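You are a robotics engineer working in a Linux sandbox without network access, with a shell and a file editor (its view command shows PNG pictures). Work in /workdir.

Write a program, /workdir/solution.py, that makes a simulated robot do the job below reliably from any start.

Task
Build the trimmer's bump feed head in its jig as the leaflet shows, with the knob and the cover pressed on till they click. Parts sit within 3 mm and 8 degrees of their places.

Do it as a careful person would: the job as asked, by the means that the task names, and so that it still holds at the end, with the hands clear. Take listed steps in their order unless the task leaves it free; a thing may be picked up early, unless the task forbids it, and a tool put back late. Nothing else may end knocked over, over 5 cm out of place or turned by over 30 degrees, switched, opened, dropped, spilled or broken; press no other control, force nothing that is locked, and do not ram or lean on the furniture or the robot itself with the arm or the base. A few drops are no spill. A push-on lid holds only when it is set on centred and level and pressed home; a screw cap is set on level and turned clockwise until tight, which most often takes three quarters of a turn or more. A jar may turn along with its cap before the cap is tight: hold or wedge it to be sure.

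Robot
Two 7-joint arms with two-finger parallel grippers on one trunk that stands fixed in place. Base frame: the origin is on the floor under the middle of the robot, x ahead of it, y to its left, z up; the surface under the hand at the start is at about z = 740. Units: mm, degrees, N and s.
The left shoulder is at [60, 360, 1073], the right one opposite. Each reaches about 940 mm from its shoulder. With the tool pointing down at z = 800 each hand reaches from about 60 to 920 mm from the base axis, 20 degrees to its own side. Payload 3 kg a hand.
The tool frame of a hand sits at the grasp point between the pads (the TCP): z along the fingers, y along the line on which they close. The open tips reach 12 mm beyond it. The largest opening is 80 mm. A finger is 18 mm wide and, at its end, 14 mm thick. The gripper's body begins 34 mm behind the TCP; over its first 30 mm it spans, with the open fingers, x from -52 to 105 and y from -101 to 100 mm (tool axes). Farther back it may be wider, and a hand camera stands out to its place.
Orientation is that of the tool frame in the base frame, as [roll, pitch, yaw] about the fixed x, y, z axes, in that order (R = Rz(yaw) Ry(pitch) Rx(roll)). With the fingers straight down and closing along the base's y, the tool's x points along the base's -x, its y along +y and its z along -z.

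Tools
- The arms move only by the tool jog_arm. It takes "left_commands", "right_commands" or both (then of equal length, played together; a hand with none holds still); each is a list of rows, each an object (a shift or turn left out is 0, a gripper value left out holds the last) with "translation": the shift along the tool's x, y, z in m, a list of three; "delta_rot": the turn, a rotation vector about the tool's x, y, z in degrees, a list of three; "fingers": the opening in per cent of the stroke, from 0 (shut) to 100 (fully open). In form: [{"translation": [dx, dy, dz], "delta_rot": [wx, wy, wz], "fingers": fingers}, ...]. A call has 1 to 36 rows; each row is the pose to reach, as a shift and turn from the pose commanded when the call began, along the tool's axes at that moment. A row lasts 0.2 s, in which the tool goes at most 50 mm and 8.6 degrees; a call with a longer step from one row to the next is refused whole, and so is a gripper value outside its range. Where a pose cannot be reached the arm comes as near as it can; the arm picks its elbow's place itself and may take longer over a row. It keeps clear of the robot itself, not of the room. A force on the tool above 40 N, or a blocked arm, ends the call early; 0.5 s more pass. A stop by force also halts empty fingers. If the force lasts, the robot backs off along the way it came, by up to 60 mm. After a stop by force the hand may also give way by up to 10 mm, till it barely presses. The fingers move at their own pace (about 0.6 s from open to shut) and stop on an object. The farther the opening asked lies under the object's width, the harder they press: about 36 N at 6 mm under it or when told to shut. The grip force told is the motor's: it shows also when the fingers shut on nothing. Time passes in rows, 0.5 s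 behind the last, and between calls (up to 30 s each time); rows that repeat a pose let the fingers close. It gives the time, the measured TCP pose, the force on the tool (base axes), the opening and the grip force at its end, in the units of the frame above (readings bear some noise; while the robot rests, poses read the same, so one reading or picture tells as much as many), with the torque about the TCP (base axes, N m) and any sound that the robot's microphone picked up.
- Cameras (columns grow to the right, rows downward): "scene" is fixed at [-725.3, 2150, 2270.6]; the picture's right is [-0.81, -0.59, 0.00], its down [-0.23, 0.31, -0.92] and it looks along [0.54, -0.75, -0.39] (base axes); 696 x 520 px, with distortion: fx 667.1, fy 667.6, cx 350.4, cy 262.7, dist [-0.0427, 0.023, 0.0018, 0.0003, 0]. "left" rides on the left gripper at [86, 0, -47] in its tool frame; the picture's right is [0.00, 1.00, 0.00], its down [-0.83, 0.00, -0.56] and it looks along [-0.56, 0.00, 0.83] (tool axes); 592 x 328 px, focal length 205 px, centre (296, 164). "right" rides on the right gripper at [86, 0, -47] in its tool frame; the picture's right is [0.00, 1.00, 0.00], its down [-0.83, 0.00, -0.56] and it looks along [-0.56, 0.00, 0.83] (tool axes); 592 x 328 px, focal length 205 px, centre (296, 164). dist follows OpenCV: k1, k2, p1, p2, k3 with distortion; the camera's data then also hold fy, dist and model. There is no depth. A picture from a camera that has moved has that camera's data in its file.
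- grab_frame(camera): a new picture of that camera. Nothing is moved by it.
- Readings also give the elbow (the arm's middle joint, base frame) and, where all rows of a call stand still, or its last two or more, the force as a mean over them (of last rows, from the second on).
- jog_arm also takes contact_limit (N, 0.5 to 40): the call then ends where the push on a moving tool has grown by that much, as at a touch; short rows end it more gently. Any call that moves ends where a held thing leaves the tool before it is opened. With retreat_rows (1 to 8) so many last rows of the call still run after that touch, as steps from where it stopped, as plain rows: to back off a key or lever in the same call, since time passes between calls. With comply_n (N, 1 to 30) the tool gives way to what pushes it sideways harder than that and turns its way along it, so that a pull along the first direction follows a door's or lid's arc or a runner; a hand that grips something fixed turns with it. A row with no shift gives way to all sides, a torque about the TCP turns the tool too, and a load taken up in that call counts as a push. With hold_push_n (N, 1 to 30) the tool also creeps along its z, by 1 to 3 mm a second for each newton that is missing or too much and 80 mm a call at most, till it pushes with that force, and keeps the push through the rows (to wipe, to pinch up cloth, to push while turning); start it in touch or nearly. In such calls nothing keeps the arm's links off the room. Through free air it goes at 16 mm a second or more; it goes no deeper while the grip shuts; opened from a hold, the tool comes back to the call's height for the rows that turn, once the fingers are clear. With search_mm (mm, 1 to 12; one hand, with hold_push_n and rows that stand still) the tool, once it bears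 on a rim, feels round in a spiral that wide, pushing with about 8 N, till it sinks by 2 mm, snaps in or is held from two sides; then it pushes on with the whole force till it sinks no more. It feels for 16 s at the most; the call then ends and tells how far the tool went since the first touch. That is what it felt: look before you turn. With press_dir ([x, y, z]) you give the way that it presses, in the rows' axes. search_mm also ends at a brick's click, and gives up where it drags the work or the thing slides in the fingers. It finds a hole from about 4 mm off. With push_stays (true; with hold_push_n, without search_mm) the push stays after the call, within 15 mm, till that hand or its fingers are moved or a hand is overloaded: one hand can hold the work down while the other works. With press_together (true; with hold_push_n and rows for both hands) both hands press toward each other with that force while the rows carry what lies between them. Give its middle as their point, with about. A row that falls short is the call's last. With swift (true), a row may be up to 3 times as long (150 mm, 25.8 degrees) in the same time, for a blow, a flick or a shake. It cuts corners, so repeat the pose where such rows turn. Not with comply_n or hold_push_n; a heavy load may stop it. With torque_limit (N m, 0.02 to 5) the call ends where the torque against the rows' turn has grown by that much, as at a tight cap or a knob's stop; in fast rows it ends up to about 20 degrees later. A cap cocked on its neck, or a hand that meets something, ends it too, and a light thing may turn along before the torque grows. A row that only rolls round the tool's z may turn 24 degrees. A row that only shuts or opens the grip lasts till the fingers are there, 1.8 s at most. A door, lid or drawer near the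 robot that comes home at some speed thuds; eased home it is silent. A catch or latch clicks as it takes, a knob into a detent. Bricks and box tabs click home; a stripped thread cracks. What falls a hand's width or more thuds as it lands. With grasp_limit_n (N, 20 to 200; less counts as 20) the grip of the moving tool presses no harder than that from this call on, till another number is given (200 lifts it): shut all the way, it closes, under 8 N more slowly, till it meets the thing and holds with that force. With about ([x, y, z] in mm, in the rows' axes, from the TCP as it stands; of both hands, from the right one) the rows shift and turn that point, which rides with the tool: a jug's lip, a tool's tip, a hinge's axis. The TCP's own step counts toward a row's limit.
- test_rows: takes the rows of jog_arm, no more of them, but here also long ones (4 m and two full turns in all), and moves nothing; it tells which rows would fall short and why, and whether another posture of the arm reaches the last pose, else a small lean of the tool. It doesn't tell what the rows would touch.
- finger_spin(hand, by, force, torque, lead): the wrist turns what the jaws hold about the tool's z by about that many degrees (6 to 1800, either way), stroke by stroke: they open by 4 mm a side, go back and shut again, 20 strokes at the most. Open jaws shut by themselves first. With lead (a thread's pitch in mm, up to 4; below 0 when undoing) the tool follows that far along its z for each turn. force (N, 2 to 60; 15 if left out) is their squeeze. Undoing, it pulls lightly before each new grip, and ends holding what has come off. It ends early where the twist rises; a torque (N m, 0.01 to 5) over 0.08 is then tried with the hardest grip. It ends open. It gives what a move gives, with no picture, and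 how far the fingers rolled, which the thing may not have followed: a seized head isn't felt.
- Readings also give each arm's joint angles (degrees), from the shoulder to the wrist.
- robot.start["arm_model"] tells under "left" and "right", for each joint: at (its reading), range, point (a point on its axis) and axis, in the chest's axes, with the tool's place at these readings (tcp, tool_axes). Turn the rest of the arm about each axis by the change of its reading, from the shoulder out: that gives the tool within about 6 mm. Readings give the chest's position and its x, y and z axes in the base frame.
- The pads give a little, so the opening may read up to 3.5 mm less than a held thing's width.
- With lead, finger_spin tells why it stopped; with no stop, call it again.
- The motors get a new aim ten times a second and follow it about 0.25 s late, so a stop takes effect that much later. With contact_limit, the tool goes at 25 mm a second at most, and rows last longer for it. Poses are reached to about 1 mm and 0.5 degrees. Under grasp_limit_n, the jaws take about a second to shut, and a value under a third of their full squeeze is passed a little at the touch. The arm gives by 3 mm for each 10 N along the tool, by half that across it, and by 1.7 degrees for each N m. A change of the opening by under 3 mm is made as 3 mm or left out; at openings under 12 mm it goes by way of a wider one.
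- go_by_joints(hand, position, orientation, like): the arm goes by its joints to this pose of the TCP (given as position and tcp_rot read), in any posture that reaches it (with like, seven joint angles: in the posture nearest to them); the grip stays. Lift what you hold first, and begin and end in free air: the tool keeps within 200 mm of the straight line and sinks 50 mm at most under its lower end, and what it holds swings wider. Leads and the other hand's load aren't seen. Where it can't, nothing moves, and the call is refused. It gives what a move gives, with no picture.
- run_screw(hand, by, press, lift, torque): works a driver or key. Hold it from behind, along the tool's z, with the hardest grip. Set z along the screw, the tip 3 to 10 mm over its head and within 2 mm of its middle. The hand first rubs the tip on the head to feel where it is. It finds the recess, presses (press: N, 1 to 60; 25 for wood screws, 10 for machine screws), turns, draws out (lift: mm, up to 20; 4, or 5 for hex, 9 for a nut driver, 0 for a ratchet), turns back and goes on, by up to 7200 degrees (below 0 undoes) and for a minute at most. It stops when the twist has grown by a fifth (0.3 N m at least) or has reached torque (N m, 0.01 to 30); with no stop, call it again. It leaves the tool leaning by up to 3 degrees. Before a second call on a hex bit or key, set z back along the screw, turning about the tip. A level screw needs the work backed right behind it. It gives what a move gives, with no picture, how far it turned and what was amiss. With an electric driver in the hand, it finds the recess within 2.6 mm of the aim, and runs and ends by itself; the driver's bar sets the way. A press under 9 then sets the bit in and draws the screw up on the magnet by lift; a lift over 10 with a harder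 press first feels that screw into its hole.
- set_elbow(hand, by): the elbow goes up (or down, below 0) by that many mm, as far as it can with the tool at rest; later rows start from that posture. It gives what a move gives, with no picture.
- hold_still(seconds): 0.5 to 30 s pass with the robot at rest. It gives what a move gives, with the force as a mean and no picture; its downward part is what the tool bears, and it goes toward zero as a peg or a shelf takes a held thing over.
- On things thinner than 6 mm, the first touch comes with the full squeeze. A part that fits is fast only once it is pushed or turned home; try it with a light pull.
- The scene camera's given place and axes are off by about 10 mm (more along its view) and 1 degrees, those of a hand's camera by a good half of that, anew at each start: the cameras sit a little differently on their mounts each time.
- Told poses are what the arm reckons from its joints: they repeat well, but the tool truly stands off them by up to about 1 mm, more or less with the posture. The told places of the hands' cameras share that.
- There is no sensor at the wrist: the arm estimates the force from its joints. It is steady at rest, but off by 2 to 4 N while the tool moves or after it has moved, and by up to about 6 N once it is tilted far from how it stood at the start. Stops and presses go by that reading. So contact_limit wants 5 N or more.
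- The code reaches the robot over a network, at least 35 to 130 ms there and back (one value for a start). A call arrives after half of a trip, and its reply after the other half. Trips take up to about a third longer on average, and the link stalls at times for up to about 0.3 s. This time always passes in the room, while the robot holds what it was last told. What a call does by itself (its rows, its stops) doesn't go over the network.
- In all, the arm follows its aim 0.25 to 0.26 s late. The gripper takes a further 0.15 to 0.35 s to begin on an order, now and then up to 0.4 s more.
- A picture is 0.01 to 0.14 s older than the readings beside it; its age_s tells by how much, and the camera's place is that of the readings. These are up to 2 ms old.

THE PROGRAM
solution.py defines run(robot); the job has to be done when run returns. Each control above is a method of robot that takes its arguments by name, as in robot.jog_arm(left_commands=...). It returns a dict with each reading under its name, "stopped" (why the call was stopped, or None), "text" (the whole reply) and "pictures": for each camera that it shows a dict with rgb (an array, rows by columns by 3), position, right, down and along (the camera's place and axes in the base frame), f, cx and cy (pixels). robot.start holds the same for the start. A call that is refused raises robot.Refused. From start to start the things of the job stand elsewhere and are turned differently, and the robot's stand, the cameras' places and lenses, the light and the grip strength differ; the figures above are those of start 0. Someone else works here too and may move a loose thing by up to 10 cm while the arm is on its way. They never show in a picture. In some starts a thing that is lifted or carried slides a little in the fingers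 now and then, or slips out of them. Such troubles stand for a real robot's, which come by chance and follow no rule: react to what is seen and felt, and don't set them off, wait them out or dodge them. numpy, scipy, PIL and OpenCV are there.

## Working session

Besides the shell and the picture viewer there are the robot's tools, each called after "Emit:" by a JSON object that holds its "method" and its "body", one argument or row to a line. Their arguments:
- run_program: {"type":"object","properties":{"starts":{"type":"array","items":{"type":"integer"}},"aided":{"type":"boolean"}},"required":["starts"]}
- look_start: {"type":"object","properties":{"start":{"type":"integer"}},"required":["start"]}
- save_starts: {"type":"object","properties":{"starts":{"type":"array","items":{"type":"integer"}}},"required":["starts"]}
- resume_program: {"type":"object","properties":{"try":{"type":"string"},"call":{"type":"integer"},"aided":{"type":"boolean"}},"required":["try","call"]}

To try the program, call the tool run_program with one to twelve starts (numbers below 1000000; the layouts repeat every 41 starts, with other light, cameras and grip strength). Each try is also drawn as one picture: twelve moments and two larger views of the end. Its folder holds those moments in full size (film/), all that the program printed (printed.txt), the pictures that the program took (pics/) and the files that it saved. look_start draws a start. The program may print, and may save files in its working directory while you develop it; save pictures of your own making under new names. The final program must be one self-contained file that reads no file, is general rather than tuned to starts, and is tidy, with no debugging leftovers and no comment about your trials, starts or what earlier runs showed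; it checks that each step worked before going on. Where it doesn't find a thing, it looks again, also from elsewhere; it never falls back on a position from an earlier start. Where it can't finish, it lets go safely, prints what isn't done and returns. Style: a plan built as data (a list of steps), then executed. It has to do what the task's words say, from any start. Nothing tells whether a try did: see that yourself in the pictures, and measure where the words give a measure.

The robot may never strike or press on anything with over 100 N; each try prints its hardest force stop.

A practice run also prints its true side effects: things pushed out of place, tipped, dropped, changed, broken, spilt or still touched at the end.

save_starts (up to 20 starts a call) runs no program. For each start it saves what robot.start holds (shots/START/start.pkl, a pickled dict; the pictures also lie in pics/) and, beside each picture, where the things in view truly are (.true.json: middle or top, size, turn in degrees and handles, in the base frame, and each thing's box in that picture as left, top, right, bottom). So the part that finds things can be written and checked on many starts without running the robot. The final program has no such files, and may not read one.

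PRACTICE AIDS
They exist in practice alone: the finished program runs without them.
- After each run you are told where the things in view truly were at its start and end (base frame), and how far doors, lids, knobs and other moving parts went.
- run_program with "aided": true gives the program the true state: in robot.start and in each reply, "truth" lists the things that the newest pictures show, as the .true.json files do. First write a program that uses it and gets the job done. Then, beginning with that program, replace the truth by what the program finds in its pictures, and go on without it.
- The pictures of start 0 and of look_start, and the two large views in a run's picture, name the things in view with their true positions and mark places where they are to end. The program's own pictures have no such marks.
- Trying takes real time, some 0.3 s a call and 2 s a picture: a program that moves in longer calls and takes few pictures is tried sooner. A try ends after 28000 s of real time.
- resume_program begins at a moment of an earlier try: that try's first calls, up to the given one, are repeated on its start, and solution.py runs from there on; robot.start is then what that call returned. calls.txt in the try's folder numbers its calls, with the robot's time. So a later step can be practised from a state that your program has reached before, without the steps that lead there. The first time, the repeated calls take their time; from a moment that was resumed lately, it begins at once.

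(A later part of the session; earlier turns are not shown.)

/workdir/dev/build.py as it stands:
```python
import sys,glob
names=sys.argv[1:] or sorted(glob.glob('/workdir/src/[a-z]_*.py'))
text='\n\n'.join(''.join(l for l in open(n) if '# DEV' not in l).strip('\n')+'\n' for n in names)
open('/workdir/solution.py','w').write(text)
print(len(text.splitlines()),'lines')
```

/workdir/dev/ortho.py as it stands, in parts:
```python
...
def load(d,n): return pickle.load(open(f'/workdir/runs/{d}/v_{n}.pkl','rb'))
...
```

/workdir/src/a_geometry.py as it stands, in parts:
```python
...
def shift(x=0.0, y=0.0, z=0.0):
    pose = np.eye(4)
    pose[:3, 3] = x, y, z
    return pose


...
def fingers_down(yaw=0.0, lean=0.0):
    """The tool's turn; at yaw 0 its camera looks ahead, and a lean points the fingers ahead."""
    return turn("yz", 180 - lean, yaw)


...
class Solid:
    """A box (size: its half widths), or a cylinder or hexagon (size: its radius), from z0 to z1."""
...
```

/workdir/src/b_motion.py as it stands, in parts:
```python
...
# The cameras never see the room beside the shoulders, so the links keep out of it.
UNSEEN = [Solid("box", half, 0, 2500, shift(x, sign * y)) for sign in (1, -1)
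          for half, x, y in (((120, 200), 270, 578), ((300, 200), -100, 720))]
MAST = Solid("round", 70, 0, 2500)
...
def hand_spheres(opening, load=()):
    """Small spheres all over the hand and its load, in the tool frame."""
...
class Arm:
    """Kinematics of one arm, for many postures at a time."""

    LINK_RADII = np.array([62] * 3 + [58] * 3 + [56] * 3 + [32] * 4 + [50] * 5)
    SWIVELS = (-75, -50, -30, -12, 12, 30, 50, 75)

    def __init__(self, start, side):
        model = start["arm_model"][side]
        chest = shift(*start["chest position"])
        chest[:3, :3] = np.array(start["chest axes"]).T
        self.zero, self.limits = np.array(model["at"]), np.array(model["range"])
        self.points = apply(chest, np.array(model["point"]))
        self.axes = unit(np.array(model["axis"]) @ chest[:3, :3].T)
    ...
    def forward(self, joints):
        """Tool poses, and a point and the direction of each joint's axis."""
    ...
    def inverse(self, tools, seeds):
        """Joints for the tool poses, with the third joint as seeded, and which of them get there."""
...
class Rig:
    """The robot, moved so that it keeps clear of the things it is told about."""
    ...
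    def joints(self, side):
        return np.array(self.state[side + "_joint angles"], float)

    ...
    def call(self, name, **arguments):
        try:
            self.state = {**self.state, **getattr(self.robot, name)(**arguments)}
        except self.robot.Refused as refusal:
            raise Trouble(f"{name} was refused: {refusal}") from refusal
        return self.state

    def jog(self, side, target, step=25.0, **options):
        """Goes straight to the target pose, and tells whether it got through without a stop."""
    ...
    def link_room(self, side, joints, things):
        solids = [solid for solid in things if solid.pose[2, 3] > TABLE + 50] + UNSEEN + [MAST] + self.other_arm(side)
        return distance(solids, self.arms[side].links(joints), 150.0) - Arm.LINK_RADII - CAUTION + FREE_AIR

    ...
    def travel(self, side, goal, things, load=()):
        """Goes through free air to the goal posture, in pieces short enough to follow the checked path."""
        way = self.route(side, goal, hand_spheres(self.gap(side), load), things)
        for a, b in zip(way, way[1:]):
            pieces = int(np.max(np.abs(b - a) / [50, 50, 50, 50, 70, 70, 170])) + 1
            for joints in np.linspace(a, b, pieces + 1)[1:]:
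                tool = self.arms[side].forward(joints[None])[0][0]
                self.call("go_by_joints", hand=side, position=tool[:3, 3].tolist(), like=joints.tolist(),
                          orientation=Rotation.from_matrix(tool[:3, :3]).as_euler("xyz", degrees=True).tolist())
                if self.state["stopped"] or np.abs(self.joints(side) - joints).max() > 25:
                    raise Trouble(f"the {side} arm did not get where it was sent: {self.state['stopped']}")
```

Emit:
{"method": "run_program", "body": {
  "starts": [108,116],
  "aided": true
}}

```text
start 108: the program crashed; ended at 4 s after 3 calls; force stops 0; side effects: none; picture: runs/013_start108/film.png
truly, at the start (base frame, mm): arbor bolt middle [626.0, 106.0, 770.0], turned -63.0 degrees; line eyelet middle [752.0, -48.0, 763.0], turned 88.0 degrees; line eyelet middle [576.0, 113.0, 749.0], turned -146.0 degrees; bump spring middle [752.0, 162.0, 767.0], turned 101.0 degrees; wound line spool middle [568.0, 207.0, 758.0], turned 33.0 degrees; bump knob middle [573.0, -67.0, 753.0], turned 13.0 degrees; trimmer head cover middle [745.0, -150.0, 769.0], turned -90.0 degrees; trimmer head housing middle [695.0, 30.0, 776.0], turned -90.0 degrees; trimmer head kit board middle [715.0, 30.0, 758.0], turned -90.0 degrees; orange t-shirt middle [684.0, -372.0, 777.0], its own corners (two of the hem, then the upper outer ends) [[613.0, -371.0, 741.0], [683.0, -358.0, 742.0], [736.0, -461.0, 741.0], [635.0, -298.0, 742.0]], the middle of its top edge [773.0, -383.0, 745.0], 18% lying open
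truly, at the end (base frame, mm): arbor bolt middle [626.0, 106.0, 770.0], turned -63.0 degrees; line eyelet middle [752.0, -48.0, 763.0], turned 88.0 degrees; line eyelet middle [576.0, 113.0, 749.0], turned -146.0 degrees; bump spring middle [752.0, 162.0, 767.0], turned 101.0 degrees; wound line spool middle [568.0, 207.0, 758.0], turned 33.0 degrees; bump knob middle [573.0, -67.0, 753.0], turned 13.0 degrees; trimmer head cover middle [745.0, -150.0, 769.0], turned -90.0 degrees; orange t-shirt middle [684.0, -372.0, 777.0], its own corners (two of the hem, then the upper outer ends) [[613.0, -371.0, 741.0], [683.0, -358.0, 742.0], [736.0, -461.0, 741.0], [635.0, -298.0, 742.0]], the middle of its top edge [773.0, -383.0, 745.0], 18% lying open; trimmer head housing middle [695.0, 30.0, 776.0], turned -90.0 degrees; trimmer head kit board middle [715.0, 30.0, 758.0], turned -90.0 degrees
Traceback (most recent call last):
  File "solution.py", line 541, in run
    park(side, unknown)
    ~~~~^^^^^^^^^^^^^^^
  File "solution.py", line 526, in park
    if np.linalg.norm(rig.tool(side)[:3, 3] - [620, sg * ys[b], 1140]) > 5: go(side, q[b], things)
                                                                            ~~^^^^^^^^^^^^^^^^^^^^
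  File "solution.py", line 520, in go
    rig.travel(side, q, things); print('go', side, np.round(q), 'dev', np.round(rig.joints(side) - q), rig.state['t'])
    ~~~~~~~~~~^^^^^^^^^^^^^^^^^
  File "solution.py", line 385, in travel
    raise Trouble(f"the {side} arm did not get where it was sent: {self.state['stopped']}")
<run_path>.Trouble: the right arm did not get where it was sent: None

start 116: the program crashed; ended at 2 s after 2 calls; force stops 0; side effects: none; picture: runs/013_start116/film.png
truly, at the start (base frame, mm): arbor bolt middle [605.0, 73.0, 770.0], turned -34.0 degrees; line eyelet middle [509.0, -259.0, 744.0], turned -92.0 degrees; line eyelet middle [511.0, -231.0, 744.0], turned -171.0 degrees; bump spring middle [653.0, 104.0, 767.0], turned 54.0 degrees; wound line spool middle [600.0, -210.0, 772.0], turned 90.0 degrees; bump knob middle [545.0, 45.0, 767.0], turned -33.0 degrees; trimmer head cover middle [679.0, 194.0, 760.0], turned -159.0 degrees; orange t-shirt middle [666.0, 372.0, 777.0], its own corners (two of the hem, then the upper outer ends) [[737.0, 371.0, 741.0], [667.0, 358.0, 742.0], [614.0, 461.0, 741.0], [715.0, 297.0, 742.0]], the middle of its top edge [577.0, 383.0, 745.0], 18% lying open; trimmer head housing middle [655.0, -30.0, 776.0], turned 90.0 degrees; trimmer head kit board middle [635.0, -30.0, 758.0], turned 90.0 degrees; bump feed head leaflet middle [400.0, -45.0, 873.0], turned 90.0 degrees
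truly, at the end (base frame, mm): arbor bolt middle [605.0, 73.0, 770.0], turned -34.0 degrees; line eyelet middle [509.0, -259.0, 744.0], turned -92.0 degrees; line eyelet middle [511.0, -231.0, 744.0], turned -171.0 degrees; bump spring middle [653.0, 104.0, 767.0], turned 54.0 degrees; wound line spool middle [600.0, -210.0, 772.0], turned 90.0 degrees; bump knob middle [545.0, 45.0, 767.0], turned -33.0 degrees; trimmer head cover middle [679.0, 194.0, 760.0], turned -159.0 degrees; orange t-shirt middle [666.0, 372.0, 777.0], its own corners (two of the hem, then the upper outer ends) [[737.0, 371.0, 741.0], [667.0, 358.0, 742.0], [614.0, 461.0, 741.0], [715.0, 297.0, 742.0]], the middle of its top edge [577.0, 383.0, 745.0], 18% lying open; bump feed head leaflet middle [400.0, -45.0, 873.0], turned 90.0 degrees; trimmer head housing middle [655.0, -30.0, 776.0], turned 90.0 degrees; trimmer head kit board middle [635.0, -30.0, 758.0], turned 90.0 degrees
Traceback (most recent call last):
  File "solution.py", line 541, in run
    park(side, unknown)
    ~~~~^^^^^^^^^^^^^^^
  File "solution.py", line 526, in park
    if np.linalg.norm(rig.tool(side)[:3, 3] - [620, sg * ys[b], 1140]) > 5: go(side, q[b], things)
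                                                                            ~~^^^^^^^^^^^^^^^^^^^^
  File "solution.py", line 520, in go
    rig.travel(side, q, things); print('go', side, np.round(q), 'dev', np.round(rig.joints(side) - q), rig.state['t'])
    ~~~~~~~~~~^^^^^^^^^^^^^^^^^
  File "solution.py", line 377, in travel
    way = self.route(side, goal, hand_spheres(self.gap(side), load), things)
  File "solution.py", line 373, in route
    raise Trouble(f"the {side} arm has no free way")
<run_path>.Trouble: the right arm has no free way
```

```bash
cd /workdir; cat runs/013_start108/calls.txt | cut -c1-500; cat > dev/t_gbj.py <<'EOF'
from c_vision import *  # DEV
def run(robot):
    np.set_printoptions(suppress=True,precision=1,linewidth=200)
    rig=Rig(robot); side='left'; arm=rig.arms[side]
    rig.jog(side, shift(z=60) @ rig.tool(side))
    rng=np.random.default_rng(0)
    for i in range(26):
        while True:
            tool=shift(rng.uniform(540,700),rng.uniform(120,330),rng.uniform(1060,1150) if i<13 else rng.uniform(900,950))@fingers_down(rng.uniform(-60,60),rng.uniform(-25,25))
            seeds=arm.seeds(tool[None]); q,ok=arm.inverse(np.repeat(tool[None],8,0),seeds); k=rng.integers(8)
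            if ok[k]: break
        q=q[k]; q0=rig.joints(side); t0=rig.state['t']
        try: rig.call('go_by_joints',hand=side,position=tool[:3,3].tolist(),like=q.tolist(),orientation=Rotation.from_matrix(tool[:3,:3]).as_euler('xyz',degrees=True).tolist())
        except Trouble as e: print(e); continue
        print(q,'dev',rig.joints(side)-q,'elbow dev',arm.forward(rig.joints(side)[None])[1][0,3]-arm.forward(q[None])[1][0,3],round(rig.state['t']-t0,1),rig.tool(side)[:3,3]-tool[:3,3],[l for l in rig.state['text'].split('\n') if not l.startswith(('t:','left','right','chest'))])
EOF
python3 dev/build.py src/a_geometry.py src/b_motion.py src/c_vision.py dev/t_gbj.py
```

```text
1 1.0 s jog_arm
2 2.2 s jog_arm
3 4.2 s go_by_joints
496 lines
```

Emit:
{"method": "run_program", "body": {
  "starts": [26],
  "aided": true
}}

```text
start 26: the program ran to its end; ended at 79 s after 27 calls; force stops 0; side effects: none; picture: runs/014_start26/film.png
truly, at the start (base frame, mm): arbor bolt middle [626.0, 106.0, 770.0], turned -63.0 degrees; line eyelet middle [752.0, -48.0, 763.0], turned 88.0 degrees; line eyelet middle [576.0, 113.0, 749.0], turned -146.0 degrees; bump spring middle [752.0, 162.0, 767.0], turned 101.0 degrees; wound line spool middle [568.0, 207.0, 758.0], turned 33.0 degrees; bump knob middle [573.0, -67.0, 753.0], turned 13.0 degrees; trimmer head cover middle [745.0, -150.0, 769.0], turned -90.0 degrees; orange t-shirt middle [684.0, -372.0, 777.0], its own corners (two of the hem, then the upper outer ends) [[613.0, -371.0, 741.0], [683.0, -358.0, 742.0], [736.0, -461.0, 741.0], [635.0, -298.0, 742.0]], the middle of its top edge [773.0, -383.0, 745.0], 18% lying open; trimmer head housing middle [695.0, 30.0, 776.0], turned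 -90.0 degrees; trimmer head kit board middle [715.0, 30.0, 758.0], turned -90.0 degrees
truly, at the end (base frame, mm): arbor bolt middle [626.0, 106.0, 770.0], turned -63.0 degrees; line eyelet middle [752.0, -48.0, 763.0], turned 88.0 degrees; line eyelet middle [576.0, 113.0, 749.0], turned -146.0 degrees; bump spring middle [752.0, 162.0, 767.0], turned 101.0 degrees; wound line spool middle [568.0, 207.0, 758.0], turned 33.0 degrees; bump knob middle [573.0, -67.0, 753.0], turned 13.0 degrees; trimmer head cover middle [745.0, -150.0, 769.0], turned -90.0 degrees; trimmer head housing middle [695.0, 30.0, 776.0], turned -90.0 degrees; trimmer head kit board middle [715.0, 30.0, 758.0], turned -90.0 degrees; bump feed head leaflet middle [962.0, 47.0, 873.0], turned -88.0 degrees; orange t-shirt middle [684.0, -372.0, 777.0], its own corners (two of the hem, then the upper outer ends) [[613.0, -371.0, 741.0], [683.0, -358.0, 742.0], [736.0, -461.0, 741.0], [635.0, -298.0, 742.0]], the middle of its top edge [773.0, -383.0, 745.0], 18% lying open
8 -0.1  0.6] elbow dev [ 0.2  3.8 -0.6] 5.0 [-0.5  0.2  0. ] []
[ 14.2  11.8 -12.   99.6   8.3  88.9  15.1] dev [-1.6 -0.1  1.8  0.1 -0.3  0.   0.3] elbow dev [-0.1  1.5  0.1] 3.2 [-0.7 -0.3  0.2] []
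[-19.8  25.9  50.   81.5 -22.9  89.2 -22.5] dev [-0.1  0.1  0.2 -0.  -0.3  0.1  0.3] elbow dev [ 0.3  0.3 -0.2] 2.6 [ 0.4  0.2 -0.1] []
[  7.2   8.4  12.   96.6  -6.7  97.1 -12.5] dev [ 0.  -0.1  0.  -0.  -0.  -0.1  0.2] elbow dev [-0.3 -0.1  0.1] 1.9 [ 0.6 -0.1 -0.1] []
[ 35.6  -4.6 -12.  120.   -1.1  55.9  -0. ] dev [ 1.1  0.  -1.   0.1 -0.  -0.  -0.2] elbow dev [ 0.4  0.2 -0.1] 1.8 [-0.4 -0.1 -0.3] []
[-49.7 -14.5  50.  126.5  18.4  59.8 -56.4] dev [-1.  -0.4  0.9  0.   0.7  0.1 -0.5] elbow dev [-0.1 -2.3 -0.4] 3.3 [-0.1 -0.   0. ] []
[-69.1  37.5  75.  127.2 -51.2  47.4  29.1] dev [ 1.1 -2.5 -1.5  0.3  2.8 -1.7 -1.8] elbow dev [ -0.6 -10.8   7.6] 2.8 [0.1 0.2 0.2] []
[ 14.6  26.  -12.  105.9   7.1  48.9  30.1] dev [-0.5 -0.   0.6  0.  -0.4 -0.1  0.4] elbow dev [0.1 1.  0. ] 3.2 [0.2 0.3 0.3] []
[  3.4  17.9  12.  120.6 -36.6  29.8  69.8] dev [ 1.6 -0.1 -1.6  0.1  0.8 -0.2 -0.3] elbow dev [-0.9 -2.6  0.3] 1.8 [-0.  -0.4  0.3] []
[ 72.6  30.8 -75.  122.5  50.3  76.1  27.1] dev [-1.1 -2.6  2.   0.3 -2.3 -1.9  1.5] elbow dev [-0.8 11.3  6.5] 3.2 [-0.1 -0.3  0.2] []
[-38.5  35.6  50.  110.2 -60.1  52.2 102. ] dev [-0.9  0.7  1.2 -0.1 -0.7  0.6  0.3] elbow dev [ 0.4  3.7 -1.9] 4.4 [ 0.   0.5 -0.1] []
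[-48.2  54.9  75.  113.8 -84.   66.7 100.1] dev [ 0.2 -0.2 -0.2 -0.1  0.2 -0.  -0.1] elbow dev [ 0.2 -1.   0.5] 1.5 [ 0.  -0.1 -0.1] []
[ 43.1  14.1 -30.  124.5  24.7  36.9 -59.8] dev [-1.8 -0.3  1.8  0.1 -0.4 -0.2  0.3] elbow dev [0.4 2.8 0.5] 4.9 [-0.2  0.3 -0.2] []
[ 68.1  28.  -50.  115.8  44.3  42.8 -67. ] dev [-3.1 -1.6  3.5  0.1 -3.1 -1.1  1.9] elbow dev [3.6 9.5 3.8] 1.6 [ 0.1 -0.3  0.2] []
[ 10.9  32.6  12.   90.8 -11.5  64.4 -24.9] dev [ 0.1 -0.  -0.1  0.   0.1 -0.  -0.2] elbow dev [-0.1 -0.2  0. ] 2.5 [-0.1 -0.2 -0.4] []
[ 52.2  25.2 -50.  116.2  15.6  60.1 -35.2] dev [-2.7 -1.1  3.1 -0.1 -2.  -0.1  1.4] elbow dev [1.2 7.5 2.1] 2.4 [-0.1 -0.1 -0.1] []
[-47.6  44.2  75.  122.6 -56.   56.4  69.5] dev [ 1.3 -3.4 -2.1  0.6  3.  -2.6 -1.3] elbow dev [ -5.3 -12.1  11.6] 4.2 [-0.4 -0.3 -0.2] []
[-38.7  30.1  50.  120.4 -45.2  30.   31.5] dev [ 1.8 -1.1 -2.   0.3  2.5 -0.9 -1.7] elbow dev [-1.  -6.4  2.8] 1.8 [-0.2  0.3 -0. ] []
[-13.9  25.9  30.  113.7 -37.9  32.6  53.5] dev [-0.3  0.3  0.5 -0.2  0.   0.3 -0. ] elbow dev [ 1.1  0.9 -0.9] 1.4 [ 0.5 -0.2 -0.4] []
```

```bash
cd /workdir; python3 - <<'EOF'
import re
p='src/b_motion.py'; s=open(p).read()
s=s.replace('''UNSEEN = [Solid("box", half, 0, 2500, shift(x, sign * y)) for sign in (1, -1)
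          for half, x, y in (((120, 200), 270, 578), ((300, 200), -100, 720))]''','''UNSEEN = [Solid("round", 185, 0, 2500, shift(265, y)) for y in (562, -562)]''')
s=s.replace("SWIVELS = (-75, -50, -30, -12, 12, 30, 50, 75)","SWIVELS = (-85, -65, -45, -28, -10, 10, 28, 45, 65, 85)")
open(p,'w').write(s)
EOF
python3 - <<'EOF'
import sys,pickle,time; sys.path.insert(0,'/workdir/src')
from b_motion import *
np.set_printoptions(suppress=True,precision=1,linewidth=200)
class R: start=pickle.load(open('/workdir/shots/26/start.pkl','rb'))
rig=Rig(R); hand=hand_spheres(80); table=[Solid('box',(2000,2000),0,740)]
arm=rig.arms['right']
print(rig.link_room('right',rig.joints('right')[None],table))
for p in ((620,-330,1140),(620,-250,1140),(680,-330,1080),(500,-220,1100)):
    tool=(shift(*p)@fingers_down())[None]
    q,ok=arm.inverse(np.repeat(tool,10,0),arm.seeds(tool)); r=rig.link_room('right',q,table)
    print(p);print(np.c_[q,ok,arm.forward(q)[1][:,3],r.min(1),r.argmin(1)])
EOF
```

```text
[[ 56.2  49.7  43.4 -27.4  22.3  73.6   3.8   4.9  16.2  -1.5 108.   34.7 108.   74.6  90.   90.   90.   90. ]]
(620, -330, 1140)
[[  88.2   -0.3  -85.   108.3   -0.3   71.7    3.3    1.   142.2 -357.2 1389.1  -61.2    3. ]
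 [  68.1   -0.   -65.   108.3   -0.    71.7    3.1    1.   142.2 -355.8 1389.   -60.     3. ]
 [  48.1   -0.   -45.   108.3   -0.    71.7    3.1    1.   142.2 -355.7 1389.   -59.9    3. ]
 [  31.1   -0.   -28.   108.3   -0.    71.7    3.1    1.   142.2 -355.7 1389.1  -59.9    3. ]
 [  13.1   -0.   -10.   108.3   -0.    71.7    3.1    1.   142.2 -355.6 1389.1  -59.8    3. ]
 [  -6.9   -0.    10.   108.3    0.    71.7    3.1    1.   142.2 -355.6 1389.1  -59.8    3. ]
 [ -24.9   -0.    28.   108.3    0.    71.7    3.1    1.   142.2 -355.5 1389.1  -59.7    3. ]
 [ -41.9   -0.    45.   108.3    0.    71.7    3.1    1.   142.2 -355.4 1389.1  -59.7    3. ]
 [ -62.    -0.1   65.   108.3    0.1   71.7    3.     1.   142.2 -355.2 1389.1  -59.5    3. ]
 [ -82.2   -0.5   85.   108.3    0.6   71.7    2.7    1.   142.  -353.  1389.1  -57.5    3. ]]
(620, -250, 1140)
[[  90.3   13.   -85.   105.8   13.5   73.5    1.5    1.   141.7 -281.8 1379.4    2.8    3. ]
 [  74.5    4.   -65.   106.1    3.8   72.2    8.4    1.   147.1 -325.3 1385.8  -40.5    3. ]
 [  55.4    2.4  -45.   106.1    1.8   72.1    9.8    1.   148.7 -334.2 1386.3  -49.3    3. ]
 [  38.7    2.   -28.   106.1    1.    72.1   10.4    1.   149.4 -338.  1386.4  -53.     3. ]
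 [  21.     1.8  -10.   106.1    0.3   72.1   10.9    1.   149.9 -340.8 1386.4  -55.8    3. ]
 [   1.3    1.8   10.   106.2   -0.3   72.1   11.4    1.   150.5 -343.7 1386.4  -58.6    3. ]
 [ -16.5    2.    28.   106.2   -1.    72.1   11.8    1.   151.1 -346.5 1386.4  -61.4    3. ]
 [ -33.1    2.4   45.   106.2   -1.8   72.1   12.4    1.   151.8 -350.3 1386.3  -65.1    3. ]
 [ -52.3    4.    65.   106.1   -3.8   72.2   13.8    1.   153.8 -359.  1385.9  -73.6    3. ]
 [ -68.1   12.9   85.   105.8  -13.4   73.4   20.7    1.   165.1 -401.1 1379.5 -114.7    3. ]]
(680, -330, 1080)
[[  67.3   44.8  -85.    98.3   45.3   80.6  -25.     1.   223.5 -181.7 1292.3   78.     0. ]
 [  58.7   24.8  -65.   100.3   23.8   70.3  -12.6    1.   209.2 -258.7 1345.3    6.5    3. ]
 [  43.2   16.7  -45.   100.9   12.7   67.6   -5.5    1.   206.8 -302.3 1359.   -39.     3. ]
 [  28.3   13.7  -28.   101.1    7.    66.8   -1.8    1.   206.6 -325.1 1362.7  -61.9    3. ]
 [  11.9   12.4  -10.   101.2    2.3   66.6    1.2    1.   207.1 -343.5 1364.1  -80.2    3. ]
 [  -6.4   12.4   10.   101.2   -2.3   66.6    4.3    1.   208.  -362.2 1364.1  -98.4    3. ]
 [ -22.7   13.7   28.   101.1   -7.    66.8    7.4    1.   209.3 -380.6 1362.7 -116.1    3. ]
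 [ -37.6   16.7   45.   101.   -12.7   67.6   11.1    1.   211.7 -403.2 1359.  -137.5    3. ]
 [ -53.1   24.8   65.   100.3  -23.8   70.3   18.2    1.   218.3 -446.4 1345.3 -177.2    3. ]
 [ -61.8   44.7   85.    98.3  -45.3   80.6   30.6    1.   240.  -521.7 1292.4 -241.6    3. ]]
(500, -220, 1100)
[[ 103.1  -22.8  -85.   126.2  -33.1   58.8   46.5    0.   166.3 -454.3 1367.  -151.2    3. ]
 [ 100.4  -52.6  -65.   128.   -46.4   83.7   54.5    1.   174.8 -572.6 1292.8 -243.4    6. ]
 [  67.3  -23.3  -45.   131.2  -17.7   66.8   31.9    1.    86.3 -448.2 1386.4  -84.7    6. ]
 [  48.   -18.3  -28.   131.6   -9.3   64.9   25.2    1.    68.7 -408.1 1395.9  -48.5    3. ]
 [  28.4  -16.3  -10.   131.7   -3.1   64.3   20.2    1.    57.4 -377.6 1399.1  -24.3    9. ]
 [   6.9  -16.3   10.   131.7    3.1   64.3   15.2    1.    47.7 -347.  1399.1  -12.5    9. ]
 [ -12.7  -18.3   28.   131.6    9.3   64.9   10.1    1.    39.3 -315.6 1395.9    1.7    9. ]
 [ -32.   -23.3   45.   131.2   17.7   66.8    3.4    1.    30.4 -272.7 1386.4   23.5    9. ]
 [ -65.1  -52.7   65.   128.    46.5   83.7  -19.2    1.    30.9 -119.8 1292.4  -46.6    5. ]
 [ -67.5  -22.9   85.   126.5   34.1   57.8  -12.2    0.    91.3 -220.9 1366.9   50.7    5. ]]
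```

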